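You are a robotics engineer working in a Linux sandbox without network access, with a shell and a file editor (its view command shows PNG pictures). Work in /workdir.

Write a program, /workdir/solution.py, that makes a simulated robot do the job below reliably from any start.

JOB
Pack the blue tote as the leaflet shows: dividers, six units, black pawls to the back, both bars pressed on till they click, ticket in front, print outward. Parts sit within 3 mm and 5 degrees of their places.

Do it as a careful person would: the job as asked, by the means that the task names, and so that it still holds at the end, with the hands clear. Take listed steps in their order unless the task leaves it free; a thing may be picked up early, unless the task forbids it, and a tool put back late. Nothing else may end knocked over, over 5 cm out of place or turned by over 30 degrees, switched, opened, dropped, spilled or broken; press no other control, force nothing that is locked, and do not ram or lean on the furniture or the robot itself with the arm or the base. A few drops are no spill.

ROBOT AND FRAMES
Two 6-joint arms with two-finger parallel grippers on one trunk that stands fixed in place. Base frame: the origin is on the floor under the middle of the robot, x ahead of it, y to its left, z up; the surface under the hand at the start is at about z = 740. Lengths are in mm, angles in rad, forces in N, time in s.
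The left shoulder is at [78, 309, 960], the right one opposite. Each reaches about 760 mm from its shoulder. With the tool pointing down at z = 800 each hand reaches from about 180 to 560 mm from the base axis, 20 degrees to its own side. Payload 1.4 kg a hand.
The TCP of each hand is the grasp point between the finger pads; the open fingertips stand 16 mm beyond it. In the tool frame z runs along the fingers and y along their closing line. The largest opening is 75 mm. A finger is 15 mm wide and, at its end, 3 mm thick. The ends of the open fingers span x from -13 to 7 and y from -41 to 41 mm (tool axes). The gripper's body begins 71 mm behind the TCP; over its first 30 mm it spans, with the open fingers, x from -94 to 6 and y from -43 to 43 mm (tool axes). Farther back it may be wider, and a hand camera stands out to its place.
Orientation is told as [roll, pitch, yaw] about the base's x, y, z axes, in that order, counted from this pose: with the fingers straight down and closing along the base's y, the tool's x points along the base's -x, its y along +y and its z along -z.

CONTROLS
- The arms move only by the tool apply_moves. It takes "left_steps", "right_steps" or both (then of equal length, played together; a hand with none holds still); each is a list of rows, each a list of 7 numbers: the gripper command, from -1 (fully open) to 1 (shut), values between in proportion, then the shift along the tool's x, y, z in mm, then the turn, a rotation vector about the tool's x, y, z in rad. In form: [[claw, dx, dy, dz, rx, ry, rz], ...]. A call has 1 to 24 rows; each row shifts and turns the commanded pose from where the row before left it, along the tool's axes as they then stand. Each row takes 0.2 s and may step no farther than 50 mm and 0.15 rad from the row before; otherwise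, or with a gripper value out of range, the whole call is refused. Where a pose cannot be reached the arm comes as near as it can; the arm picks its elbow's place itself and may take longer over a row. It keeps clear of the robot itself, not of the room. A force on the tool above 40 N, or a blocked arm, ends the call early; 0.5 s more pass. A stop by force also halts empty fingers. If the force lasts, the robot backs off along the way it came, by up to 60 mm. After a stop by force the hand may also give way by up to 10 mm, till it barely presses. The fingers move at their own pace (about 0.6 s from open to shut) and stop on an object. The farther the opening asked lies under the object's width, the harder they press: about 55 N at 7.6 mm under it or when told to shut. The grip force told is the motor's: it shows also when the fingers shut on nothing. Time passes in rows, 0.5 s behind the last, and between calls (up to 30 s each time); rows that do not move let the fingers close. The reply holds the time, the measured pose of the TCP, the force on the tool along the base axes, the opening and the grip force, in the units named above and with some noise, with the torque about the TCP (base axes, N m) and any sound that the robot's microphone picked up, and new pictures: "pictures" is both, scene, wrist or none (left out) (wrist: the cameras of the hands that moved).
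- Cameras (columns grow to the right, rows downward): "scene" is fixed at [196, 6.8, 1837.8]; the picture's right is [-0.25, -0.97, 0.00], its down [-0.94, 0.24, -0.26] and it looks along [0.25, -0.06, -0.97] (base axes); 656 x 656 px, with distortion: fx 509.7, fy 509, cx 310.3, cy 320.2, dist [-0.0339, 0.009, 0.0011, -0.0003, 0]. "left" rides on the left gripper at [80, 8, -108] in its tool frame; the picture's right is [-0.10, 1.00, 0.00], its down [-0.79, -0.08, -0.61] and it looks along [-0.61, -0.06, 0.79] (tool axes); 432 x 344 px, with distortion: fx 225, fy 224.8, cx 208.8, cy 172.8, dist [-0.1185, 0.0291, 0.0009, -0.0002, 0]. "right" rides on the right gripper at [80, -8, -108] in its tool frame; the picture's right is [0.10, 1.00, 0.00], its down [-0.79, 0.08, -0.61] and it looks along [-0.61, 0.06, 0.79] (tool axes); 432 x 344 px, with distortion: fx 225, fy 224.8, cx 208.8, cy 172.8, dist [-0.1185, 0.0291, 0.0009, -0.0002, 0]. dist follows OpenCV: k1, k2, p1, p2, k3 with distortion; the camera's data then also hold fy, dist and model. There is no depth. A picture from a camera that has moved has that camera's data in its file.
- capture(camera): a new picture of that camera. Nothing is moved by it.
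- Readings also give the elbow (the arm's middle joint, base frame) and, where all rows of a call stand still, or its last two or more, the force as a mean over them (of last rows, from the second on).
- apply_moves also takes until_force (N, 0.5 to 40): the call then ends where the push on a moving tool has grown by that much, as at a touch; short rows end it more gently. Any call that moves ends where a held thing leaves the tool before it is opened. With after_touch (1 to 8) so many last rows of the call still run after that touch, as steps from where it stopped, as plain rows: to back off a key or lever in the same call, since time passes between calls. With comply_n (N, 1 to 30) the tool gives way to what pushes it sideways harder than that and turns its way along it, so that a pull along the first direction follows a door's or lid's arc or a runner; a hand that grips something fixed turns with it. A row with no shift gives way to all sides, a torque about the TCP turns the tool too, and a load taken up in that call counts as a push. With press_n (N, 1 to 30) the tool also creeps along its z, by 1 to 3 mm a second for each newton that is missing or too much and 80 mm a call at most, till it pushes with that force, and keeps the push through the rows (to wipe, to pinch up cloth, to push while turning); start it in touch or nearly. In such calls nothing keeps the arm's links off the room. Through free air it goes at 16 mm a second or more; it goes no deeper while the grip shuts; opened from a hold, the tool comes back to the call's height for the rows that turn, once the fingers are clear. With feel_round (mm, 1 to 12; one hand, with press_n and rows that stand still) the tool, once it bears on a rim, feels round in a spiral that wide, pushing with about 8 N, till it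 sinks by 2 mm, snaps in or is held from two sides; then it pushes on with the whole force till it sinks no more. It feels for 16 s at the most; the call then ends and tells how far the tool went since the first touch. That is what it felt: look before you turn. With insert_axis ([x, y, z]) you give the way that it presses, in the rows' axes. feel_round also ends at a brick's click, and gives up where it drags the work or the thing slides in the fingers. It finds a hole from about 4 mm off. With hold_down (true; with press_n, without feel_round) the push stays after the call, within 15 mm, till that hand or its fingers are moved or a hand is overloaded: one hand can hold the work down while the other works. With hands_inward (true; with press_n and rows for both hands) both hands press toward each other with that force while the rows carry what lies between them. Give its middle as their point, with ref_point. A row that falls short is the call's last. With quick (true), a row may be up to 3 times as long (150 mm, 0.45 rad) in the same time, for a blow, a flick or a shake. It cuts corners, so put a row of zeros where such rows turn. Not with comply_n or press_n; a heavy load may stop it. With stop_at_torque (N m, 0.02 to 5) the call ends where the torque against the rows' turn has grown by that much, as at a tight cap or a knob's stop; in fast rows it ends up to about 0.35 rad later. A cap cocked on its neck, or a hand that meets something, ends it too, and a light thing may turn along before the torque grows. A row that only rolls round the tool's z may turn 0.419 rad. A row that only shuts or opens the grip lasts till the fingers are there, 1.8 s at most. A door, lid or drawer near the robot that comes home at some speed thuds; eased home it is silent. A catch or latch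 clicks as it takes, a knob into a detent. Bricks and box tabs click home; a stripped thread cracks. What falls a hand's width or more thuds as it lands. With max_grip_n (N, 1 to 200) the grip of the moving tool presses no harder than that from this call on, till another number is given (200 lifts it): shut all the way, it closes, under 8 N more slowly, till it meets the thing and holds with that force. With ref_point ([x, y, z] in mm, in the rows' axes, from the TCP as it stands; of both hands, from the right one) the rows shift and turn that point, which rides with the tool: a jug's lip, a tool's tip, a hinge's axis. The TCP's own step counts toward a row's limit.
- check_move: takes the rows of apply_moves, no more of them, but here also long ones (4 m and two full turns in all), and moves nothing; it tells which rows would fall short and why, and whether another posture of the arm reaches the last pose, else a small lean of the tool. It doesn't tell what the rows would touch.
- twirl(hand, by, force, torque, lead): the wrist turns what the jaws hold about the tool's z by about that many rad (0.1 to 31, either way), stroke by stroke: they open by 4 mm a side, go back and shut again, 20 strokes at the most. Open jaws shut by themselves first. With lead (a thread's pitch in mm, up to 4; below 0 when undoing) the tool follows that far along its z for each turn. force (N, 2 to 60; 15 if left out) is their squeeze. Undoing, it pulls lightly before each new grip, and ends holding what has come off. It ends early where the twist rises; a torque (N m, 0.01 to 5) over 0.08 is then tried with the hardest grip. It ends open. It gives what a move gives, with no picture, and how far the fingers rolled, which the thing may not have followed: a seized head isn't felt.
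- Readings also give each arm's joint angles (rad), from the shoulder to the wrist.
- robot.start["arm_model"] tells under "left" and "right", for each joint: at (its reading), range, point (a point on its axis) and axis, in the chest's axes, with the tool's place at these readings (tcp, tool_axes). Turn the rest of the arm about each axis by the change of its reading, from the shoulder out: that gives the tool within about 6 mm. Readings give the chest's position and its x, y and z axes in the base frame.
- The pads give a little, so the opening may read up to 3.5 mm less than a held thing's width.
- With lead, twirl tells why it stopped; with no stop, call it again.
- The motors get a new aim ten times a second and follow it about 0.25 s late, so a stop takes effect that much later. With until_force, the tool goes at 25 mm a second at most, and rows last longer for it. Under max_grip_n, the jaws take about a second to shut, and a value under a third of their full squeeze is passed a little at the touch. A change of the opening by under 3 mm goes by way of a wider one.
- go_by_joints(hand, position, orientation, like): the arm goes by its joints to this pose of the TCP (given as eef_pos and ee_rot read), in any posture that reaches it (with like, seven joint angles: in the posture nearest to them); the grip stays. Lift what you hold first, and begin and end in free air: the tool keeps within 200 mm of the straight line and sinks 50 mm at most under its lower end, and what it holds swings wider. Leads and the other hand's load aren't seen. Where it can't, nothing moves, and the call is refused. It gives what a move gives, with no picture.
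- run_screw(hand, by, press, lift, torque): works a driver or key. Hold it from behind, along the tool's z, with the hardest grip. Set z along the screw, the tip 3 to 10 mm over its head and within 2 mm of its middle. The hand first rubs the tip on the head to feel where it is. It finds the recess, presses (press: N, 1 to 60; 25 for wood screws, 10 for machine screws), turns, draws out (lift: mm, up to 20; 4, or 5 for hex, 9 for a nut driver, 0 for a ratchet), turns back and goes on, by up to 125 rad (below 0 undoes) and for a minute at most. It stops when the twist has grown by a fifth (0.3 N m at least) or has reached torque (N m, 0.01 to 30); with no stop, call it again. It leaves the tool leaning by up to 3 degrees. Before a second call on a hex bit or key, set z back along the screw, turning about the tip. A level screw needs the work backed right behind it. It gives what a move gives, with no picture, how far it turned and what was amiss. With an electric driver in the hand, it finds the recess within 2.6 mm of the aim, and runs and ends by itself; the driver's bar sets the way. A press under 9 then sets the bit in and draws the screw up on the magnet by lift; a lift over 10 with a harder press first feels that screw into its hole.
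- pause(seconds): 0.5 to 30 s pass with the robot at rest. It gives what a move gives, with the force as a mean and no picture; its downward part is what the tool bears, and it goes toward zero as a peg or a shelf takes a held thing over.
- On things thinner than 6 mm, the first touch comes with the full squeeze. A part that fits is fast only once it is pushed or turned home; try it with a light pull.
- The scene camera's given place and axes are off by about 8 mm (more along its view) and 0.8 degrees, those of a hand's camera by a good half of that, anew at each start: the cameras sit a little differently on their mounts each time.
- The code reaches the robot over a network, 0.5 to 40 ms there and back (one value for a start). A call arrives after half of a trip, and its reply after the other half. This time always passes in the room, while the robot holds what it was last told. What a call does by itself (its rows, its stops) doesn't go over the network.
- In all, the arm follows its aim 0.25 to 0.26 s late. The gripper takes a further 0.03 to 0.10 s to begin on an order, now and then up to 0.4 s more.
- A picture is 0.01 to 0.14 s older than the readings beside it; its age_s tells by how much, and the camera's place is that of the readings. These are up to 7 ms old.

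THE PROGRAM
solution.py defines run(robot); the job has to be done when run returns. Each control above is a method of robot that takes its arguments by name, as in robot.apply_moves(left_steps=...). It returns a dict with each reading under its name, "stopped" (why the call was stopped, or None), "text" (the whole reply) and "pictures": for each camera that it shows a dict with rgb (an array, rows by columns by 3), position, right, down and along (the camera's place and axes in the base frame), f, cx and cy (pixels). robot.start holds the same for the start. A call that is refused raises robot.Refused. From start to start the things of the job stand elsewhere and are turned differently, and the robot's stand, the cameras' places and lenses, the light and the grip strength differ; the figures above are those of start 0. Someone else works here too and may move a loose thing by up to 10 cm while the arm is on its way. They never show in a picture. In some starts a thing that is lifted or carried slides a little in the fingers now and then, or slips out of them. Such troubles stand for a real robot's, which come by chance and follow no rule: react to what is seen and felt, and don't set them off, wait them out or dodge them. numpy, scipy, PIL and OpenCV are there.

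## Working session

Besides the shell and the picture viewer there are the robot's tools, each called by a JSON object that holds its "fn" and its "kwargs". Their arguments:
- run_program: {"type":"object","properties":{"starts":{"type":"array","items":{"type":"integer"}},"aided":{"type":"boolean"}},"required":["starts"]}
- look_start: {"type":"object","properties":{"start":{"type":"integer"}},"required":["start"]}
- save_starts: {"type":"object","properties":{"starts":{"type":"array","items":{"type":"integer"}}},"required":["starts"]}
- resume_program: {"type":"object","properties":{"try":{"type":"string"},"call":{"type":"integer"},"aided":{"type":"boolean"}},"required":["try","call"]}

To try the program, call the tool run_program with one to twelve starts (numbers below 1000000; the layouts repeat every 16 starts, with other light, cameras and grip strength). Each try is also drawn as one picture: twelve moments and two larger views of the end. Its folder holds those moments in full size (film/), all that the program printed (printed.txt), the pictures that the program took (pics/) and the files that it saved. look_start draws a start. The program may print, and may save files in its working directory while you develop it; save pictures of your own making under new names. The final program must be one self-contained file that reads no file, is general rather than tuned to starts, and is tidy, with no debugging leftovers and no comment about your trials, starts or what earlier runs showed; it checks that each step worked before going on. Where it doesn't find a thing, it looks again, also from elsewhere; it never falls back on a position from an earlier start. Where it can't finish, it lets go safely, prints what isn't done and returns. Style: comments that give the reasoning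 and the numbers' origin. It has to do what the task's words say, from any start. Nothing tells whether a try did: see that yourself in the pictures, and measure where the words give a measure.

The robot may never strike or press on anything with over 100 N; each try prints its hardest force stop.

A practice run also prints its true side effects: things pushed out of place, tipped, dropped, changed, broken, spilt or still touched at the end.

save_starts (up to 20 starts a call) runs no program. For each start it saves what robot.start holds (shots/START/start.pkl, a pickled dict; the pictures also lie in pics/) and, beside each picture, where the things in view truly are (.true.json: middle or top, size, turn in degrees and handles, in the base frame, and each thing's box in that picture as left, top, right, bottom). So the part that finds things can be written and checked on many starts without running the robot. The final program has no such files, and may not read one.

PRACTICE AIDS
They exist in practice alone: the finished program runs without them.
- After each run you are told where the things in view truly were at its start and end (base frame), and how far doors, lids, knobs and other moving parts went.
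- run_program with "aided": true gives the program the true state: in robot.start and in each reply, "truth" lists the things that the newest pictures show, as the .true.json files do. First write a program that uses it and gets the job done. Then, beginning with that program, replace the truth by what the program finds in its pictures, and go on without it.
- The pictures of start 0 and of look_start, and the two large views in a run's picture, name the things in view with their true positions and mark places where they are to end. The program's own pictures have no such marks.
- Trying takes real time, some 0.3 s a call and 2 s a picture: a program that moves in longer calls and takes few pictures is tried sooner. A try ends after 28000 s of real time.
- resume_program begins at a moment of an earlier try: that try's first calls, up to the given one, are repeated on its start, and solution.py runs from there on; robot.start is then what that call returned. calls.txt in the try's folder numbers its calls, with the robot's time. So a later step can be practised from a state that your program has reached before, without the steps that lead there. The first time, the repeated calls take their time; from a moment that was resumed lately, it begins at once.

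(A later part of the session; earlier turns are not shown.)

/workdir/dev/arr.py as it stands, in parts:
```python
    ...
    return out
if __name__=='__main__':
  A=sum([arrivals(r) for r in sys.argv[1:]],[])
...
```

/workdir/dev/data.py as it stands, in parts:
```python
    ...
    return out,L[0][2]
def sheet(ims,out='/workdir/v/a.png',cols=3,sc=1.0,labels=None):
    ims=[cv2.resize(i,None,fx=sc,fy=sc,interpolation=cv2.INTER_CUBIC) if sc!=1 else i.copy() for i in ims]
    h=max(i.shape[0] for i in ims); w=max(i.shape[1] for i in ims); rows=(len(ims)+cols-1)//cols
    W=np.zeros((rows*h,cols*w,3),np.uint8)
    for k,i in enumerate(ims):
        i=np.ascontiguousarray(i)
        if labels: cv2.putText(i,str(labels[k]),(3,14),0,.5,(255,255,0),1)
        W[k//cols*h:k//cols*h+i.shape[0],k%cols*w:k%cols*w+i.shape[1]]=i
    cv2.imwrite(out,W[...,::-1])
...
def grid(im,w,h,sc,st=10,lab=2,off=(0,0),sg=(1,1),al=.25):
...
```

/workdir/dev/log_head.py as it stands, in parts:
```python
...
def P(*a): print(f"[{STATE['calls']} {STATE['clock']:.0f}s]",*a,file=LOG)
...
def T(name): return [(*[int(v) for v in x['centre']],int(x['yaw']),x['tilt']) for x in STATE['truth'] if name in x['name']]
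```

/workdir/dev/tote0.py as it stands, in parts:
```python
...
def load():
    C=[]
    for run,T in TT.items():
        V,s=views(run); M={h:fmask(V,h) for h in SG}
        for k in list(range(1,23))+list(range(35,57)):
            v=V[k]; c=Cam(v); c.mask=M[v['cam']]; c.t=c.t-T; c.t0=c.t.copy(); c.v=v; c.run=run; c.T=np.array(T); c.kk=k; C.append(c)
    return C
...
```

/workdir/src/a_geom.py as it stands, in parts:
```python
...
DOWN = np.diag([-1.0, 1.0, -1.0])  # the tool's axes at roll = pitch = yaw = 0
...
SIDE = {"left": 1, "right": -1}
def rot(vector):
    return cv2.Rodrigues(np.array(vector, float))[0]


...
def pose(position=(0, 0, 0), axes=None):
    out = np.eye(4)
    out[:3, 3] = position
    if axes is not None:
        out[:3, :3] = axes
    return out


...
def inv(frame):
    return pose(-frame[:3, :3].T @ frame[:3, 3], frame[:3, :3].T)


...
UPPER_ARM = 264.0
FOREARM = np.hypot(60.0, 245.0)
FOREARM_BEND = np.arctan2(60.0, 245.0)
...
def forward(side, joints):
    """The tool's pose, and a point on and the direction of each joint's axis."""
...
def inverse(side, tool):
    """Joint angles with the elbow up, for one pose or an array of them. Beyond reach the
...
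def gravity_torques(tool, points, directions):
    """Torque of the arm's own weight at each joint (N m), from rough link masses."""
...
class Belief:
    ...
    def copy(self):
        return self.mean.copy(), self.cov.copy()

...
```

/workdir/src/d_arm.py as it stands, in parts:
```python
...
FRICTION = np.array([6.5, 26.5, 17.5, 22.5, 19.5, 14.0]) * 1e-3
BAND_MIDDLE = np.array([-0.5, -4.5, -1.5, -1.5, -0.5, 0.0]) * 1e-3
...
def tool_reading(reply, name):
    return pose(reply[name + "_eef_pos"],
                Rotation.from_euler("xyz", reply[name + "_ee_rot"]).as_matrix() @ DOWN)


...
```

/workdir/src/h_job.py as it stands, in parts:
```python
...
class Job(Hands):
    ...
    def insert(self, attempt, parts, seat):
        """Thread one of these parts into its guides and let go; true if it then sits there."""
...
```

```bash
cd /workdir; f(){ awk -F'[][ ]' -v a=$2 -v b=$3 '$2>=a && $2<=b' runs/017_start$1/log.txt | grep -v "see#" | cut -c1-150; echo; }; f 19 48 61; f 26 96 115; f 30 58 78
```

```text
[48 144s]   move right by [ 6.2  4.8 -8.8] err [ 2.3  1.  -0.5] r[ 0.3 -0.6  0. ] F [-3.3 -0.9 -0.8] 
[50 144s]   load True [ 5.5  4.8 71.5] r[-0.6 -2.1 90.1] inhand [-0.6 -0.1 -0.3 -0.  -0.2 -0. ]
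[57 154s]   aim False in 7: 3.4 -> [ 1.2  0.5  0.   1.1  0.5 -0.   0.  -0.1 -0. ]
[58 156s]   land 1 err [-0.4 -0.2  0.8 -0.1 -0.2  0.7] F [1.2 0.8 0.1] 
[59 158s]   move right by [ 0.2  0.2 -5. ] err [4.2 1.4 6. ] r[ 0.5 -1.2  0. ] F [-2.  -0.3 -0.8] 
[59 158s]   lowered False 30.0 [ 5.1  1.9 59.   5.1  1.9 56.8] F [-2.  -0.3 -0.8]
[61 158s]   load True [ 5.9  0.9 63.3] r[-0.5 -1.5 89.9] inhand [-0.2 -0.1 -1.3 -0.  -0.3 -0. ]

[98 232s]   aim True in 5: 3.2 -> [ 0.3  0.1 -0.   0.3  0.1  0.  -0.2  0.   0. ]
[99 233s]   land 1 err [-0.5 -0.3 -1.  -0.5 -0.2 -0.9] F [ 0.5 -0.3 -0.5] 
[100 235s]   move right by [ 0.3  0.3 -5. ] err [-0.3 -0.1  4.5] r[ 0.2 -0.   0. ] F [3.4 4.1 0.4] 
[100 235s]   lowered False 30.0 [-0.3  0.  54.7 -0.3 -0.  54.5] F [3.4 4.1 0.4]
[102 235s]   load True [-1.6 44.4 59.6] r[ 0.2 -0.1 -0.1] inhand [-1.6 -0.2 -1.  -0.1 -0.   0.1]
[103 237s]   move right by [ 0.   0.  25.6] err [-1.  -0.6  1.4] r[-0.1  0.1  0.1] F [-0.4 -1.4 -0.9] 
[103 237s] TROUBLE the short divider does not go in
[107 242s]   load True [ 0.1 44.1 86.7] r[ 0.  -0.1 -0. ] inhand [-2.5 -0.2  0.4 -0.1 -0.1  0.1]
[108 244s]   move right by [  1.    1.8 -17.1] err [-0.2 -0.9 -1. ] r[-0.  -0.1  0. ] F [-0.2 -0.5 -0.1] 
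[110 244s]   load True [ 1.4 45.6 69.3] r[ 0.7 -0.6 -0.1] inhand [-2.8 -0.2  0.7 -0.1 -0.   0.1]
[111 246s]   aim True in 1: 0.9 -> [-0.4  0.1 -0.  -0.4  0.2  0.  -0.1  0.1 -0. ]
[112 248s]   land 1 err [0.6 0.3 2.6 0.6 0.3 1.9] F [0.9 1.3 0.2] 
[113 250s]   move right by [-0.6 -0.1 -5.4] err [1.7 1.2 6. ] r[ 0.7 -0.6  0. ] F [ 2.6  2.5 -0.1] 
[113 250s]   lowered False 30.0 [ 2.   1.8 60.3  2.   1.6 58.2] F [ 2.6  2.5 -0.1]
[115 250s]   load True [ 1.9 46.4 63.6] r[ 0.7  0.  -0.1] inhand [-2.5 -0.2  0.6 -0.1  0.6  0.1]

[58 155s]   move right by [-0.8 -0.9  0. ] err [-1.3 -0.  -1.1] r[-0.1  0.4  0. ] F [-0.2 -0.8 -0.7] 
[59 157s]   move right by [ 1.3  0.  -5. ] err [0.4 0.5 3.7] r[ 0. -0. -0.] F [ 0.5 -0.5 -0.3] 
[60 159s]   move right by [-0.4 -0.5 -5. ] err [1.2 0.7 2.1] r[ 0.1 -0.3  0. ] F [ 0.6  0.1 -0.4] 
[61 161s]   move right by [-1.2 -0.7  0. ] err [-0.   0.2  0.5] r[-0.1  0.1  0. ] F [-1.9  0.5 -1.6] 
[62 163s]   move right by [ 0.  -0.2 -5. ] err [0.8 0.3 4.9] r[ 0.  -0.1  0.1] F [0.  0.4 0.2] 
[62 163s]   lowered False 30.0 [ 0.7  0.3 53.3  1.   0.3 53.2] F [0.  0.4 0.2]
[64 163s]   load True [-0.3 -0.4 57.1] r[-0.1  0.1 89.9] inhand [ 0.3 -0.1 -1.9 -0.   0.1 -0.2]
[65 166s]   move right by [ 0.   0.  28.1] err [-1.1 -0.4 -8.3] r[-0.2  0.8  0.1] F [ 2.2 -0.3 -0.8] 
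[65 166s] TROUBLE the long divider does not go in
[68 168s]   load True [-3.6 -1.4 76.6] r[ 0.4  1.1 90. ] inhand [-0.2 -0.1 -2.  -0.1  0.1 -0.2]
[69 171s]   move right by [ 4.9  1.7 -6.9] err [-2.7 -0.6 -3.3] r[-0.3  0.9  0.1] F [6.2 1.3 0.8] 
[71 171s]   load True [-1.2 -0.1 66. ] r[ 0.1 -0.2 90. ] inhand [-0.3 -0.1 -1.9 -0.  -0.1 -0.2]
[73 174s]   aim True in 2: 3.0 -> [-0.   0.1 -0.1 -0.4  0.1  0.1 -0.1 -0.  -0.1]
[74 176s]   land 1 err [1.5 0.3 2.5 1.6 0.3 1.8] F [-4.6 -0.6 -0.6] 
[75 178s]   move right by [-1.4 -0.2  0. ] err [ 1.3 -0.7 -0. ] r[-0.2 -0.2 -0.1] F [ 0.5 -0.5 -0.2] 
[76 179s]   move right by [-1.3  0.7 -5.5] err [2.  0.1 5.3] r[ 0.  -0.4 -0. ] F [ 1.1  1.1 -0.3] 
[76 179s]   lowered False 30.0 [ 2.4  0.  57.9  2.2  0.  57.8] F [ 1.1  1.1 -0.3]
[78 179s]   load True [ 1.   0.1 62.1] r[-0.2 -0.3 89.9] inhand [-0.5 -0.1 -1.9 -0.  -0.1 -0.2]
```

```bash
cd /workdir/dev; cat > fr0.py <<'E'
from lib import *
import sys
out=[]
for ri,d in enumerate(sorted(glob.glob('/workdir/runs/017_start*')+glob.glob('/workdir/runs/015_start*'))):
    L=[x for x in pickle.load(open(d+'/log.pkl','rb')) if x[0]!='note']
    cmd={h:tool_reading(L[0][2],h) for h in SIDE}; q={h:inverse(SIDE[h],cmd[h]) for h in SIDE}; ok={h:True for h in SIDE}
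    for c,(n,k,r) in enumerate(L[1:],1):
        if n=='capture': continue
        if n=='go_by_joints':
            h=k['hand']; cmd[h]=pose(k['position'],Rotation.from_euler('xyz',k['orientation']).as_matrix()@DOWN); ok[h]=True
        for h in SIDE:
            new=inverse(SIDE[h],tool_reading(r,h)); rows=k.get(h+'_steps')
            if rows:
                J=[]
                for row in rows: cmd[h]=cmd[h]@pose(row[1:4],rot(row[4:7])); J.append(inverse(SIDE[h],cmd[h]))
                if r['stopped'] or 'out of reach' in r['text'] or 'commanded pose is now' in r['text']: ok[h]=False
                if ok[h] and len(J)>=4 and abs(J[-2]-J[-3]).max()<1e-6:
                    out.append(dict(run=ri,name=d[14:],c=c,side=SIDE[h],q0=q[h],q=new,lead=J[-2],mid=J[-1],n=len(J),F=np.array(r[h+'_ft_force']),w=r[h+'_gripper_width'],tau=gravity_torques(*forward(SIDE[h],new)),read=np.array(r[h+'_joint angles']),t=r['clock']))
            q[h]=new
pickle.dump(out,open('fr.pkl','wb')); print(len(out))
E
python fr0.py; cat > fr1.py <<'E'
from lib import *
D=pickle.load(open('fr.pkl','rb')); A=lambda k:np.array([d[k] for d in D])
q,q0,lead,mid,tau,run,side,F=map(A,'q q0 lead mid tau run side F'.split())
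head=np.sign(lead-mid)*(abs(lead-mid)>2e-3); step=(q-q0)*head; edge=(lead-q)*1e3
if __name__=='__main__':
    import matplotlib; matplotlib.use('Agg'); import matplotlib.pyplot as plt
    fig,ax=plt.subplots(2,6,figsize=(16,7))
    for j in range(6):
        m=(step[:,j]>2e-3)&(abs(F[:,2])<4)
        ax[0,j].scatter(tau[m,j] if j else q[m,2],edge[m,j],s=2,c=np.log(step[m,j]),cmap='jet'); ax[0,j].set_ylim(-50,50); ax[0,j].grid()
        ax[1,j].scatter(np.log10(step[m,j]),edge[m,j],s=2,c=run[m]*2+side[m]/2,cmap='jet'); ax[1,j].set_ylim(-50,50); ax[1,j].grid()
    plt.tight_layout(); plt.savefig('/workdir/v/a.png',dpi=85)
E
python fr1.py
```

```text
5635Traceback (most recent call last):
  File "/workdir/dev/fr1.py", line 6, in <module>
    import matplotlib; matplotlib.use('Agg'); import matplotlib.pyplot as plt
    ^^^^^^^^^^^^^^^^^
ModuleNotFoundError: No module named 'matplotlib'
```

View /workdir/v/a.png

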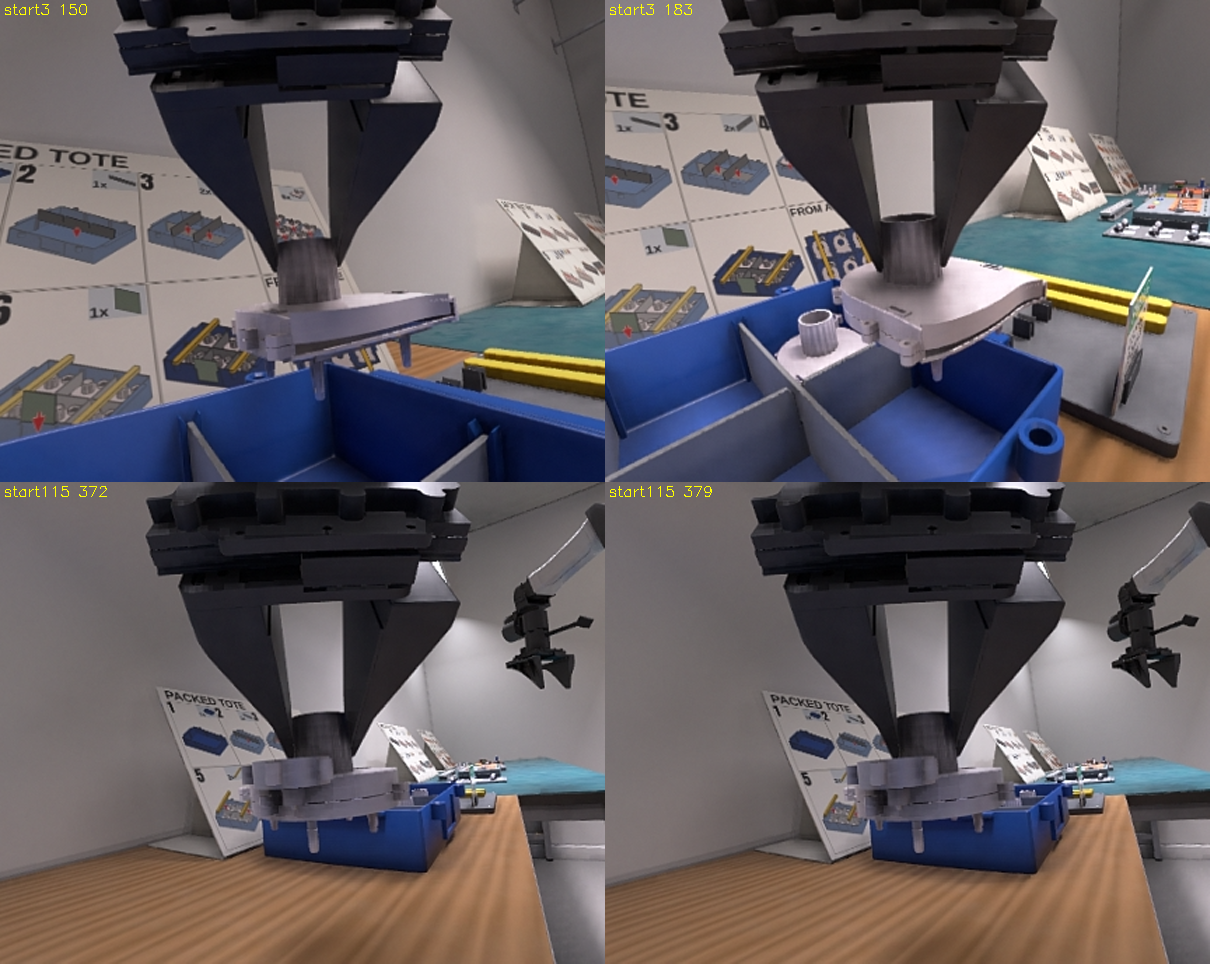

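```bash
cd /workdir/dev; cat >> data.py <<'E'
def scatter(x,y,c=None,ylim=None,size=(250,250),label=''):
    im=np.full((size[1],size[0],3),30,np.uint8); x0,x1=np.percentile(x,[.3,99.7]); y0,y1=ylim or np.percentile(y,[.3,99.7])
    c=np.zeros(len(x)) if c is None else c; c=np.clip((c-np.percentile(c,1))/(np.percentile(c,99)-np.percentile(c,1)+1e-9),0,1)
    col=cv2.applyColorMap((40+c*200).astype(np.uint8)[:,None],cv2.COLORMAP_JET)[:,0,::-1]
    for k in np.linspace(y0,y1,11): im[min(int((y1-k)/(y1-y0)*size[1]),size[1]-1)]=70
    u=((x-x0)/(x1-x0+1e-12)*size[0]).astype(int); v=((y1-y)/(y1-y0)*size[1]).astype(int); m=(u>=0)&(u<size[0])&(v>=0)&(v<size[1]); im[v[m],u[m]]=col[m]
    im[:,-1]=255; cv2.putText(im,f'{label} x {x0:.2f}..{x1:.2f}',(2,size[1]-4),0,.4,(255,255,255),1); return im
E
python - <<'E'
import sys; sys.path.insert(0,'/workdir/dev')
from fr1 import *
from data import scatter
ims=[]
for r in range(2):
  for j in range(6):
    m=(step[:,j]>2e-3)&(abs(F[:,2])<4)
    ims.append(scatter(tau[m,j] if j else q[m,2],edge[m,j],np.log(step[m,j]),(-50,50),label=f'j{j} tau') if r==0 else scatter(np.log10(step[m,j]),edge[m,j],run[m]*2+side[m]/2,(-50,50),label='log step'))
sheet(ims,cols=6)
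E
```

```text
(no output)
```

View /workdir/v/a.png

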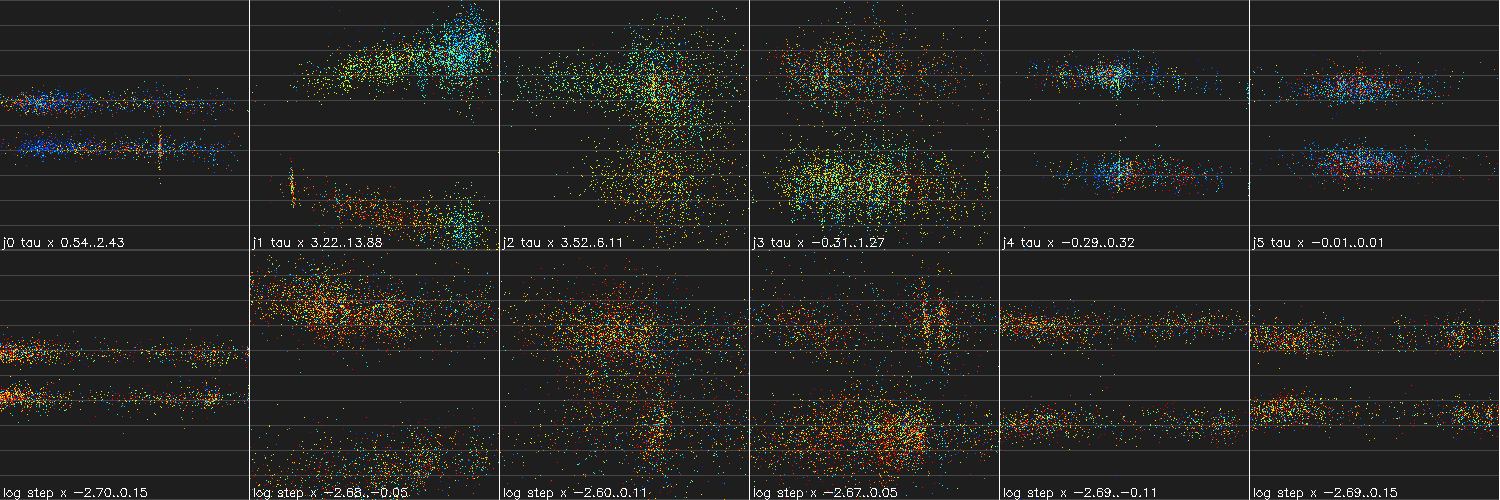

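```bash
cd /workdir/dev; cat > fr2.py <<'E'
from fr1 import *
grp=run*2+(side>0); res=np.full(q.shape,np.nan); load=(A('w')>20)&(A('w')<28)
for j in range(6):
    m=(step[:,j]>2e-3)&(abs(F[:,2])<4); h=head[m,j]; t=tau[m,j]
    X=np.c_[np.ones(m.sum()),t,h,h*abs(t),load[m],h*np.log10(step[m,j]/.02)]; y=edge[m,j]; w=np.ones(len(y))
    for _ in range(8):
        b=np.linalg.lstsq(X*w[:,None],y*w,None)[0]; r=y-X@b; w=1/np.sqrt(1+(r/(2*1.48*np.median(abs(r))))**2)
    sd=lambda r:1.48*np.median(abs(r))
    r2=r.copy(); P=[]
    for g in np.unique(grp):
        k=grp[m]==g
        if k.sum()>25:
            Z=np.c_[np.ones(k.sum()),h[k]]; p=np.linalg.solve((Z*w[k,None]**2).T@Z+.5*np.eye(2),(Z*w[k,None]**2).T@r[k]); r2[k]-=Z@p; P.append(p)
    res[m,j]=r2
    print(j,b,'sd',round(sd(r),2),'->',round(sd(r2),2),'group sd',np.std(P,0))
    for same in (1,-1):
        idx=np.nonzero(m)[0]; a,b_=idx[:-1],idx[1:]; k=(grp[a]==grp[b_])&(head[a,j]==same*head[b_,j])&(abs(q[a]-q[b_]).max(1)<.08)
        print('     next move, same dir' if same>0 else '     opposite',k.sum(),'corr',round(np.corrcoef(np.clip(res[a[k],j],-20,20),np.clip(res[b_[k],j],-20,20))[0,1],2),'sd diff',round(sd(res[a[k],j]-res[b_[k],j]),2),end='')
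    print()
m=np.isfinite(res[:,1:4]).all(1); print(np.corrcoef(res[m,1:4].T))
for lo,hi in ((0,.6),(.6,.8),(.8,1.1),(1.1,1.5),(1.5,3)):
    k=m&(q[:,2]>lo)&(q[:,2]<hi); print(lo,hi,k.sum(),res[k,1:4].mean(0),res[k,1:4].std(0))
rd=A('read'); print(rd[:3],q[:3])
E
python fr2.py
```

```text
0 [-0.31  0.    8.91  0.    0.56 -0.04] sd 2.22 -> 1.84 group sd [0.98 0.63]
     next move, same dir 208 corr 0.69 sd diff 1.46     opposite 147 corr 0.3 sd diff 2.19
1 [-2.77 -0.31 13.    1.9  -1.49 -1.14] sd 5.66 -> 4.74 group sd [2.28 1.11]
     next move, same dir 1169 corr 0.43 sd diff 5.2     opposite 302 corr 0.14 sd diff 7.25
2 [ 7.95 -2.26 18.    0.25  1.6  -1.29] sd 9.37 -> 7.5 group sd [4.69 1.66]
     next move, same dir 829 corr 0.5 sd diff 7.54     opposite 309 corr 0.11 sd diff 13.03
3 [-0.84 -1.09 22.26  1.12 -2.11 -0.5 ] sd 7.93 -> 6.13 group sd [3.1  2.28]
     next move, same dir 1261 corr 0.46 sd diff 7.39     opposite 608 corr 0.19 sd diff 8.01
4 [ 0.18 -8.58 19.41 -1.68 -0.3  -0.07] sd 3.51 -> 2.48 group sd [0.94 1.72]
     next move, same dir 193 corr 0.76 sd diff 2.9     opposite 253 corr 0.31 sd diff 3.42
5 [  0.05  24.76  14.63 177.13  -0.1    0.79] sd 3.47 -> 2.72 group sd [0.9  1.47]
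     next move, same dir 171 corr 0.43 sd diff 2.64     opposite 270 corr 0.26 sd diff 3.14
[[ 1.   -0.67  0.48]
 [-0.67  1.   -0.74]
 [ 0.48 -0.74  1.  ]]
0 0.6 42 [-5.95  6.75 -1.24] [14.93 25.64 19.01]
0.6 0.8 305 [-1.    1.48 -0.48] [ 7.74 13.48  9.26]
0.8 1.1 1100 [-0.23 -0.14 -0.26] [5.9  9.88 7.87]
1.1 1.5 562 [-0.05 -0.42  0.82] [4.27 6.7  5.39]
1.5 3 1031 [-0.2   0.16 -0.26] [3.65 5.47 5.37]
[[-0.9  -0.01  0.    1.76  1.24  1.57 -0.  ]
 [-0.9  -0.01  0.    1.75  1.25  1.58 -0.  ]
 [ 0.74  0.91  0.    0.73  1.16  1.73  0.46]] [[-0.9  -0.01  1.76  1.24  1.57 -0.  ]
 [-0.9  -0.01  1.75  1.25  1.58 -0.  ]
 [ 0.74  0.91  0.73  1.16  1.73  0.46]]
```

```bash
cd /workdir/dev; cat > fr3.py <<'E'
from fr1 import *
rd=A('read')[:,[0,1,3,4,5,6]]
print('reading - inverse', ((rd-q)*1e3).mean(0), ((rd-q)*1e3).std(0))
for lo,hi in ((0,.6),(.6,.8),(.8,1.1),(1.1,1.5),(1.5,3)):
    k=(q[:,2]>lo)&(q[:,2]<hi); print(lo,hi,k.sum(),((rd-q)*1e3)[k].mean(0),((rd-q)*1e3)[k].std(0))
span=lambda e:np.sqrt(UPPER_ARM**2+FOREARM**2+2*UPPER_ARM*FOREARM*np.cos(e-FOREARM_BEND))
from data import scatter
m=(step[:,1:4]>2e-3).all(1)&(abs(F[:,2])<4)
er=span(lead[:,2]-head[:,2]*.018)-span(q[:,2])
ims=[scatter(q[m,2],er[m],head[m,2],(-5,5),(500,300),'elbow')]
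for r in (0,3,5,8,10):
    k=m&(run==r); ims.append(scatter(A('c')[k].astype(float),er[k],side[k]*1.,(-5,5),(500,300),f'run {r}')); ims[-1]=cv2.dilate(ims[-1],np.ones((2,2)))
sheet(ims,cols=3)
E
python fr3.py
```

```text
reading - inverse [-0.01  0.    0.02  0.   -0.    0.01] [0.67 1.19 2.05 1.69 0.91 0.94]
0 0.6 52 [-0.01 -0.38  0.75 -0.62  0.07  0.15] [0.63 2.59 5.08 3.05 0.86 0.91]
0.6 0.8 553 [ 0.02 -0.    0.07 -0.03  0.02 -0.04] [0.62 1.71 3.25 2.42 0.87 1.03]
0.8 1.1 2413 [ 0.01 -0.02  0.03 -0.    0.03  0.01] [0.65 1.23 2.21 1.78 0.92 0.9 ]
1.1 1.5 1023 [-0.03  0.08 -0.07  0.07 -0.02  0.02] [0.66 1.04 1.61 1.4  0.88 0.88]
1.5 3 1594 [-0.03 -0.01  0.03  0.   -0.04 -0.  ] [0.72 0.86 1.17 1.3  0.93 1.  ]
```

View /workdir/v/a.png

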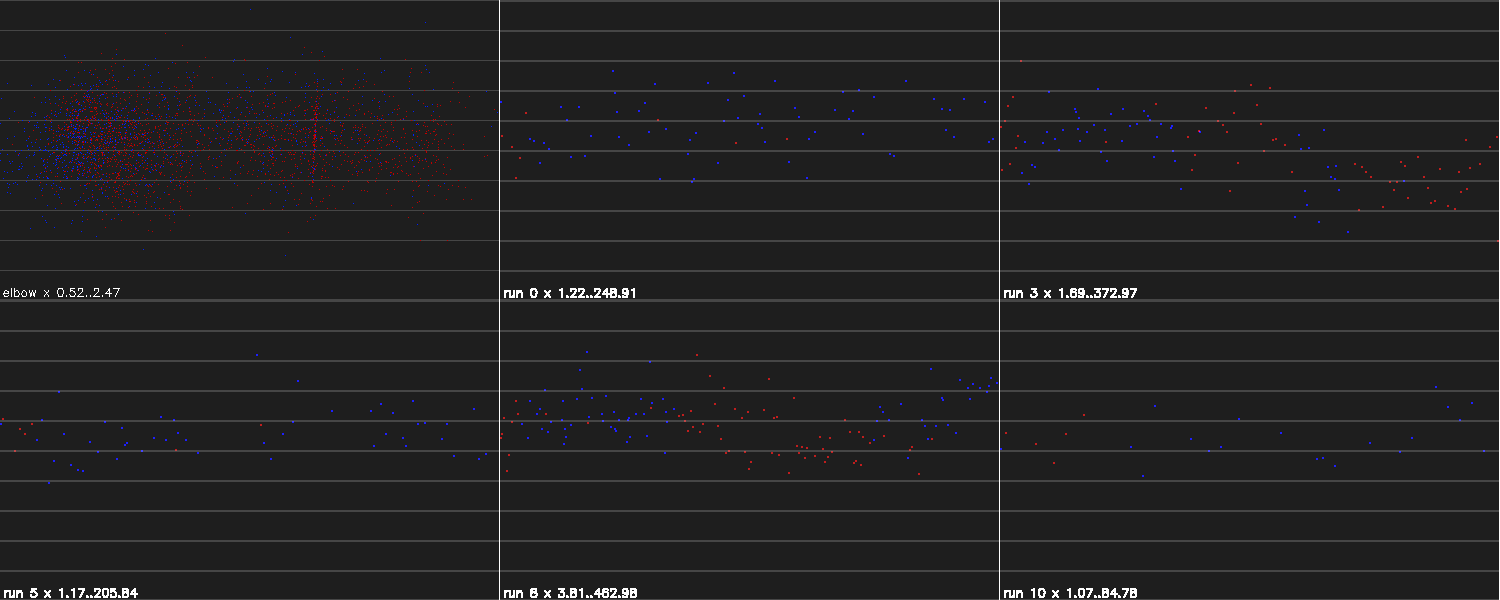

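```bash
cd /workdir/dev; cat > fr4.py <<'E'
from fr1 import *
q=A('read')[:,[0,1,3,4,5,6]]; edge=(lead-q)*1e3
span=lambda e:np.sqrt(UPPER_ARM**2+FOREARM**2+2*UPPER_ARM*FOREARM*np.cos(e-FOREARM_BEND))
m=(step[:,1:4]>4e-3).all(1)&(abs(F[:,2])<4); grp=run*2+(side>0)
fr=np.c_[0*q[:,0]+8.9,13+1.9*tau[:,1],0*q[:,0]+18.5,0*q[:,0]+22.5,0*q[:,0]+19.3,0*q[:,0]+14.8]*1e-3
md=np.c_[0*q[:,0],-2.8-.31*tau[:,1],0*q[:,0]-3,0*q[:,0]-1.4,0*q[:,0],0*q[:,0]]*1e-3
exp=lead-md-fr*head
T=lambda J:np.array([forward(s,j)[0] for s,j in zip(side[m],J[m])])
a=q.copy(); b=q.copy(); b[:,1:4]=exp[:,1:4]; Ta,Tb=T(a),T(b)
out=np.c_[np.cos(-side*q[:,0]),np.sin(-side*q[:,0])][m]
d=Ta[:,:3,3]-Tb[:,:3,3]; rad=(d[:,:2]*out).sum(1); up=d[:,2]; pit=(a-b)[m,1:4].sum(1)*1e3
print('tool err sd: radial',rad.std(),'up',up.std(),'pitch',pit.std()); print(np.corrcoef([rad,up,pit]))
er=(span(exp[:,2])-span(q[:,2]))[m]
for lo,hi in ((0,.8),(.8,1.1),(1.1,1.5),(1.5,3)):
    k=(q[m,2]>lo)&(q[m,2]<hi); print(lo,hi,rad[k].std(),up[k].std(),pit[k].std(),'er',er[k].std())
# residual against fine joint angle: ripple?
res=(lead-md-fr*head-q)*1e3
for j in range(6):
    k0=(step[:,j]>4e-3)&(abs(F[:,2])<4); fs=np.arange(1,400,.5); tot=np.zeros(len(fs)); tot2=tot.copy(); n=0
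    for g in np.unique(grp):
        k=k0&(grp==g)
        if k.sum()>60:
            r=np.clip(res[k,j],-20,20); r=r-r.mean(); r/=r.std(); E=np.exp(1j*fs[:,None]*q[k,j]); tot+=abs(E@r)**2/k.sum(); tot2+=abs(E@(r*head[k,j]))**2/k.sum(); n+=1
    print(j,n,[(fs[i],round(tot[i]/n,1)) for i in np.argsort(-tot)[:3]],[(fs[i],round(tot2[i]/n,1)) for i in np.argsort(-tot2)[:3]],round(np.median(tot)/n,1))
# by time
k=np.nonzero(m)[0]; t=A('t')[m]
for lo,hi in ((0,2.2),(2.2,4),(4,8),(8,20),(20,60),(60,300)):
    P=[(i,j) for i in range(len(k)) for j in range(i+1,min(i+60,len(k))) if grp[k[i]]==grp[k[j]] and lo<t[j]-t[i]<=hi]
    i,j=np.array(P).T; near=abs(q[k[i]]-q[k[j]]).max(1)<.12
    print(lo,hi,len(P),'corr er near',round(np.corrcoef(er[i[near]],er[j[near]])[0,1],2),near.sum(),'far',round(np.corrcoef(er[i[~near]],er[j[~near]])[0,1],2),(~near).sum())
E
python fr4.py
```

```text
tool err sd: radial 1.6936373468096897 up 2.2308192363130033 pitch 7.140191385480357
[[ 1.    0.48 -0.78]
 [ 0.48  1.   -0.65]
 [-0.78 -0.65  1.  ]]
0 0.8 2.1167811209550895 3.2438949804773625 10.004026526798365 er 0.9791447187940429
0.8 1.1 1.8758539268418541 2.6628985926542654 7.786576257038008 er 1.0998976787725383
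1.1 1.5 1.4011608303876881 1.584365531271974 5.27656388243847 er 1.1303902659857887
1.5 3 1.444810918920802 1.485803672781862 5.982674742001175 er 1.040256007203637
0 0 [(np.float64(1.0), np.float64(nan)), (np.float64(1.5), np.float64(nan)), (np.float64(2.0), np.float64(nan))] [(np.float64(1.0), np.float64(nan)), (np.float64(1.5), np.float64(nan)), (np.float64(2.0), np.float64(nan))] nan
1 32 [(np.float64(4.5), np.float64(2.6)), (np.float64(5.0), np.float64(2.6)), (np.float64(4.0), np.float64(2.6))] [(np.float64(1.0), np.float64(4.2)), (np.float64(1.5), np.float64(3.9)), (np.float64(2.0), np.float64(3.5))] 1.0
2 33 [(np.float64(3.0), np.float64(4.7)), (np.float64(2.5), np.float64(4.7)), (np.float64(3.5), np.float64(4.3))] [(np.float64(1.0), np.float64(4.7)), (np.float64(1.5), np.float64(4.7)), (np.float64(2.0), np.float64(4.6))] 1.0
3 35 [(np.float64(4.5), np.float64(1.8)), (np.float64(4.0), np.float64(1.8)), (np.float64(5.0), np.float64(1.8))] [(np.float64(1.0), np.float64(11.0)), (np.float64(1.5), np.float64(10.0)), (np.float64(2.0), np.float64(8.9))] 1.1
4 2 [(np.float64(3.5), np.float64(15.5)), (np.float64(3.0), np.float64(15.5)), (np.float64(4.0), np.float64(14.3))] [(np.float64(174.5), np.float64(6.2)), (np.float64(175.0), np.float64(6.0)), (np.float64(201.0), np.float64(5.9))] 1.7
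5 5 [(np.float64(20.0), np.float64(3.1)), (np.float64(150.0), np.float64(3.1)), (np.float64(86.0), np.float64(3.0))] [(np.float64(1.0), np.float64(11.1)), (np.float64(1.5), np.float64(4.9)), (np.float64(107.5), np.float64(4.7))] 1.3
0 2.2 394 corr er near 0.69 369 far 0.64 25
2.2 4 835 corr er near 0.7 434 far 0.51 401
4 8 1626 corr er near 0.62 319 far 0.54 1307
8 20 4214 corr er near 0.59 1116 far 0.53 3098
20 60 13572 corr er near 0.65 972 far 0.5 12600
60 300 46844 corr er near 0.61 779 far 0.43 46065/workdir/dev/fr4.py:24: RuntimeWarning: invalid value encountered in scalar divide
  print(j,n,[(fs[i],round(tot[i]/n,1)) for i in np.argsort(-tot)[:3]],[(fs[i],round(tot2[i]/n,1)) for i in np.argsort(-tot2)[:3]],round(np.median(tot)/n,1))
```

```bash
cd /workdir/dev; cat > fr5.py <<'E'
from fr1 import *
qr=A('read')[:,[0,1,3,4,5,6]]; grp=run*2+(side>0); load=(A('w')>20)&(A('w')<28); C=A('c')
def Jinv(s,j):
    tool,P,Dd=forward(s,j); tw=np.c_[np.cross(P-[260,450*s,960],Dd),Dd].T; return np.linalg.inv(tw)
JI=np.array([Jinv(s,j) for s,j in zip(side,lead)])
fr=np.c_[0*q[:,0]+8.9,13+1.9*tau[:,1],0*q[:,0]+18.5,0*q[:,0]+22.5,0*q[:,0]+19.3,0*q[:,0]+14.8]*1e-3
use=(step>3e-3)&(abs(F[:,2:])<4); R=np.full(q.shape,np.nan); Ps=[]
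sd=lambda r:1.48*np.nanmedian(abs(r),0)
for g in np.unique(grp):
    I,Jj=np.nonzero(use&(grp==g)[:,None])
    if len(I)<400: continue
    X=np.zeros((len(I),6+6+6+3+3)); X[:,:6]=-JI[I,Jj]; r=np.arange(len(I)); X[r,6+Jj]=1; X[r,12+Jj]=head[I,Jj]*fr[I,Jj]
    for k in (1,2,3): X[Jj==k,17+k]=tau[I,Jj][Jj==k]; X[Jj==k,20+k]=load[I][Jj==k]
    y=(lead-qr-head*fr)[I,Jj]; pr=np.r_[[3]*3,[.01]*3,[.003]*6,[.2]*6,[.001]*3,[.003]*3]; w=1/np.array([1.5,4,5,5,2.5,2.5])[Jj]*1e3; w0=w.copy()
    for _ in range(5):
        b=np.linalg.solve((X*w[:,None]**2).T@X+np.diag(1/pr**2),(X*w[:,None]**2).T@y); e=y-X@b; w=w0/np.sqrt(1+(e*w0/2.5)**2)
    R[I,Jj]=e*1e3; Ps.append(b*np.r_[[1]*3,[1e3]*9,[1]*6,[1e3]*6])
    if len(Ps)<7: print(g,Ps[-1][:6],Ps[-1][6:12],Ps[-1][12:18])
if __name__=='__main__':
    print('mean',np.mean(Ps,0)); print('sd',np.std(Ps,0)); print('res',sd(R))
    m=np.isfinite(R[:,1:4]).all(1); print(np.corrcoef(np.clip(R[m,1:4],-15,15).T))
    for lo,hi in ((0,.8),(.8,1.1),(1.1,1.5),(1.5,3)):
        k=(q[:,2]>lo)&(q[:,2]<hi); print(lo,hi,sd(R[k]))
    for j in (1,2,3):
        print(j,[(lo,round(np.nanmedian((R*head)[k,j]),1),round(sd(R[k,j]),1)) for lo,hi in ((3,6),(6,12),(12,25),(25,50),(50,150),(150,3000)) for k in [(step[:,j]*1e3>lo)&(step[:,j]*1e3<hi)]])
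E
python fr5.py
```

```text
24 [ 0.72 -0.16 -0.29  1.79  1.16  1.72] [-0.23  1.7   0.31 -2.1  -0.93 -0.08] [-0.1   0.   -0.01 -0.18  0.01  0.2 ]
28 [-0.31  0.57 -0.6   1.64 -1.15  0.13] [-0.08  0.48 -0.66 -1.89 -2.27  1.16] [-0.09 -0.09  0.06 -0.15 -0.17  0.02]
29 [ 0.29  1.11 -1.89 -1.13  0.59  0.96] [ 0.27  0.77 -1.58  2.62  0.27  0.43] [-0.06 -0.01 -0.18  0.04 -0.06  0.08]
30 [ 0.82 -0.61  1.49 -0.44 -0.35  2.55] [-0.23  0.98 -1.77  4.36 -0.16 -0.78] [-0.15 -0.02 -0.16  0.06 -0.01 -0.05]
31 [ 0.1   0.01 -0.86 -1.87  5.48 -3.09] [-0.29  0.06  0.74 -0.93 -4.83 -2.02] [ 0.05 -0.04  0.12 -0.15 -0.02  0.16]
32 [ 0.32 -0.48  0.01 -0.83  0.78  0.16] [ 0.03 -0.92  0.45 -2.75  1.2   0.5 ] [-0.04 -0.03 -0.01  0.06  0.06 -0.16]
mean [ 0.08 -0.08 -0.26 -0.44  1.19  0.51 -0.03 -0.84 -0.28 -0.92 -0.51  0.12 -0.01 -0.01 -0.02  0.    0.01  0.   -0.38 -0.54 -0.51 -0.33 -1.24 -0.07]
sd [0.8  0.52 0.86 1.83 1.78 1.32 0.19 1.81 1.01 1.95 1.52 0.99 0.08 0.04 0.09 0.11 0.1  0.13 0.22 0.53 0.66 1.8  2.8  1.93]
res [1.94 4.42 6.7  5.54 2.3  2.81]
[[ 1.   -0.6   0.44]
 [-0.6   1.   -0.72]
 [ 0.44 -0.72  1.  ]]
0 0.8 [ 1.68  6.59 10.48  6.78  2.68  3.  ]
0.8 1.1 [1.83 5.19 8.58 6.86 2.38 2.51]
1.1 1.5 [1.75 4.44 6.26 4.31 2.15 2.67]
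1.5 3 [2.27 3.37 4.39 4.36 2.22 2.97]
1 [(3, np.float64(1.2), np.float64(5.0)), (6, np.float64(0.6), np.float64(4.8)), (12, np.float64(-0.9), np.float64(4.7)), (25, np.float64(-0.0), np.float64(3.8)), (50, np.float64(0.1), np.float64(4.0)), (150, np.float64(0.1), np.float64(4.4))]
2 [(3, np.float64(3.5), np.float64(5.8)), (6, np.float64(1.1), np.float64(5.8)), (12, np.float64(-0.5), np.float64(6.2)), (25, np.float64(-0.5), np.float64(6.1)), (50, np.float64(0.4), np.float64(6.8)), (150, np.float64(-0.4), np.float64(8.2))]
3 [(3, np.float64(2.5), np.float64(5.2)), (6, np.float64(-0.3), np.float64(4.8)), (12, np.float64(-2.0), np.float64(6.0)), (25, np.float64(-1.2), np.float64(8.7)), (50, np.float64(0.4), np.float64(5.0)), (150, np.float64(0.3), np.float64(5.4))]
```

```bash
cd /workdir/dev; sed -i 's/n=len(J),/n=len(J),J=J[-8:],/' fr0.py; python fr0.py; cat > fr6.py <<'E'
import io,contextlib
with contextlib.redirect_stdout(io.StringIO()): from fr5 import *
m=np.nonzero(np.isfinite(R[:,1:4]).all(1))[0]
def cart(i,dq):   # radial, up, pitch of the tool for a change of joints 1..3
    a=lead[i].copy(); b=a.copy(); b[1:4]+=dq[1:4]; Ta,Tb=forward(side[i],a)[0],forward(side[i],b)[0]; d=Tb[:3,3]-Ta[:3,3]
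    out=np.array([np.cos(-side[i]*a[0]),np.sin(-side[i]*a[0])]); return np.array([d[:2]@out,d[2],dq[1:4].sum()*1e3])
Y=np.array([cart(i,-np.nan_to_num(R[i])*1e-3) for i in m]); print('sd',sd(Y)); print(np.corrcoef(np.clip(Y,-3*sd(Y),3*sd(Y)).T))
Y=np.clip(Y,-3*sd(Y),3*sd(Y))
inc=[np.array([cart(i,D[i]['J'][max(-len(D[i]['J']),-4-k)]-D[i]['J'][max(-len(D[i]['J']),-5-k)]) for i in m]) for k in range(2)]
back=np.array([cart(i,mid[i]-lead[i]) for i in m])
for name,X in (('last',inc[0]),('last sat',np.tanh(inc[0]/[1,1,3])),('prev',np.tanh(inc[1]/[2,2,6])),('back',back),('heads',head[m,1:4]),('force',F[m])):
    X=np.c_[X,np.ones(len(X))]; b=np.linalg.lstsq(X,Y,None)[0]; print(name,1-(Y-X@b).var(0)/Y.var(0))
size=np.linalg.norm(inc[0][:,:2],axis=1)
for lo,hi in ((0,.5),(.5,1),(1,2),(2,4),(4,8),(8,100)):
    k=(size>lo)&(size<=hi); print(lo,hi,k.sum(),sd(Y[k]),sd(R[m[k]][:,1:4]))
E
python fr6.py 2>&1 | grep -v Warn
```

```text
5635
sd [1.17 1.46 4.95]
[[ 1.    0.57 -0.79]
 [ 0.57  1.   -0.71]
 [-0.79 -0.71  1.  ]]
last [0.   0.   0.01]
last sat [0.01 0.01 0.01]
prev [0.01 0.01 0.01]
back [0.01 0.01 0.01]
heads [0.01 0.   0.02]
force [0.01 0.09 0.04]
0 0.5 180 [1.03 1.11 4.49] [3.84 5.52 4.79]
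0.5 1 375 [1.28 1.38 5.3 ] [4.32 5.92 5.97]
1 2 711 [1.15 1.54 4.78] [3.82 6.35 5.48]
2 4 310 [1.17 1.58 5.  ] [4.76 6.9  4.9 ]
4 8 45 [1.24 1.83 4.86] [ 5.9  10.29  7.41]
8 100 15 [1.5  1.8  6.72] [2.35 8.55 9.27]
```

```bash
cd /workdir/dev; cat > fr7.py <<'E'
from fr1 import *
grp=run*2+(side>0)
def jac(s,j):
    tool,P,Dd=forward(s,j); return np.c_[np.cross(Dd,tool[:3,3]-P),Dd].T
JJ=np.array([jac(s,j) for s,j in zip(side,lead)]); use=(step>2e-3)&(abs(F[:,2:])<4)
F0=np.array([8.9,13,18.3,22.5,19.3,14.8])*1e-3; G=np.array([0,1.9,0,0,0,0])*1e-3; M=np.array([0,-.5,-.55,-.6,0,0])*1e-3
sd=lambda r:np.sqrt(np.mean(np.clip(r,-6,6)**2,0))
def score(pred):
    m=use[:,1:4].all(1)&(run>=12); e=np.where(use,lead-q-pred,0); t=np.einsum('nij,nj->ni',JJ,e)[m][:,:3]
    one=use[:,1]&(run>=12)
    return np.r_[sd(t),[1.48*np.median(abs(e[use[:,j],j]))*1e3 for j in range(6)]]
print('actual ',score(2*(lead-mid)*0+ (lead-mid)+0*mid)*0)
def simple(g1,g2,stale,loaddep=True):
    pred=np.zeros(q.shape)
    for g in np.unique(grp):
        dm=np.zeros(6); df=np.zeros(6)
        for i in np.nonzero(grp==g)[0]:
            dm*=np.exp(-abs(q[i]-q0[i]).max()/stale)
            pred[i]=(M*tau[i]+dm+head[i]*(F0+G*abs(tau[i])+df)) if loaddep else BAND_MIDDLE+dm+head[i]*(FRICTION+df)
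            miss=(lead[i]-q[i]-pred[i])*use[i]; S=JJ[i].T*[1,1,1,150,150,150]; felt=S@S.T
            miss=np.linalg.solve(felt+70**2*np.eye(6),felt@miss)*use[i]; miss*=.02/max(abs(miss).max(),.02)
            dm+=g1*miss; df+=g2*miss*head[i]
    return pred
print('current',score(simple(.6,.25,.6,False)))
for a in ((0,0,1),(.3,.1,.6),(.2,.05,3),(.15,.04,10),(.1,.03,30),(.25,.05,3)): print(a,score(simple(*a)))
def kf(qm,ns,withE,pn=.003):
    pred=np.zeros(q.shape)
    for g in np.unique(grp):
        x=np.zeros(18); P=np.diag(np.r_[[pn]*6,F0*.11,np.array([.8,.8,.8,.002,.002,.002])*withE+1e-9]**2)
        for i in np.nonzero(grp==g)[0]:
            Ji=np.linalg.inv(JJ[i]); H=np.c_[np.eye(6),np.diag(head[i]),Ji]; pred[i]=M*tau[i]+head[i]*(F0+G*abs(tau[i]))+H@x
            P[:6,:6]+=np.diag(qm**2*abs(q[i]-q0[i]).clip(0,.3)); u=use[i]
            n=np.array([0,-.5,1,-.5,0,0])*ns/(130*np.sin(max(q[i,2]-.24,.2)/2)*2*.5*2)*2
            R=np.diag(np.array([1.7,3,3,4,2.3,2.6])**2*1e-6)+np.outer(n,n)
            if u.any():
                e=(lead[i]-q[i]-pred[i])[u]; S=H[u]@P@H[u].T+R[np.ix_(u,u)]; k=max(1,np.sqrt(e@np.linalg.solve(S,e)/u.sum())/1.5)
                K=P@H[u].T@np.linalg.inv(S*k); x+=K@e; P-=K@H[u]@P
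    return pred
for a in ((0,.5,1),(.002,.5,1),(.004,.5,1),(.008,.5,1),(.004,.5,0),(.008,.5,0)): print('kf',a,score(kf(*a)))
E
python fr7.py 2>&1 | grep -v Warn
```

```text
actual  [0. 0. 0. 0. 0. 0. 0. 0. 0.]
current [1.29 0.85 2.59 1.98 6.45 7.93 6.45 2.7  2.8 ]
(0, 0, 1) [1.53 1.06 2.15 2.21 5.89 9.57 8.15 3.58 3.52]
(0.3, 0.1, 0.6) [1.21 0.83 1.95 1.88 5.14 8.12 6.62 2.73 2.8 ]
(0.2, 0.05, 3) [1.16 0.81 1.88 1.86 4.82 7.69 6.4  2.76 2.88]
(0.15, 0.04, 10) [1.16 0.81 1.86 1.82 4.8  7.49 6.35 2.81 2.95]
(0.1, 0.03, 30) [1.18 0.83 1.85 1.83 4.87 7.62 6.44 2.88 2.95]
(0.25, 0.05, 3) [1.15 0.81 1.88 1.83 4.77 7.52 6.28 2.79 2.9 ]
kf (0, 0.5, 1) [1.15 0.83 1.85 1.91 4.85 7.47 6.27 2.71 2.91]
kf (0.002, 0.5, 1) [1.14 0.81 1.83 1.77 4.54 7.06 5.91 2.63 2.9 ]
kf (0.004, 0.5, 1) [1.14 0.83 1.86 1.81 4.48 6.99 5.95 2.65 2.99]
kf (0.008, 0.5, 1) [1.16 0.86 1.92 1.95 4.5  6.92 6.1  2.75 3.09]
kf (0.004, 0.5, 0) [1.17 0.85 1.87 1.82 4.55 7.07 5.97 2.69 3.02]
kf (0.008, 0.5, 0) [1.19 0.88 1.93 1.95 4.49 7.11 6.08 2.8  3.12]
```

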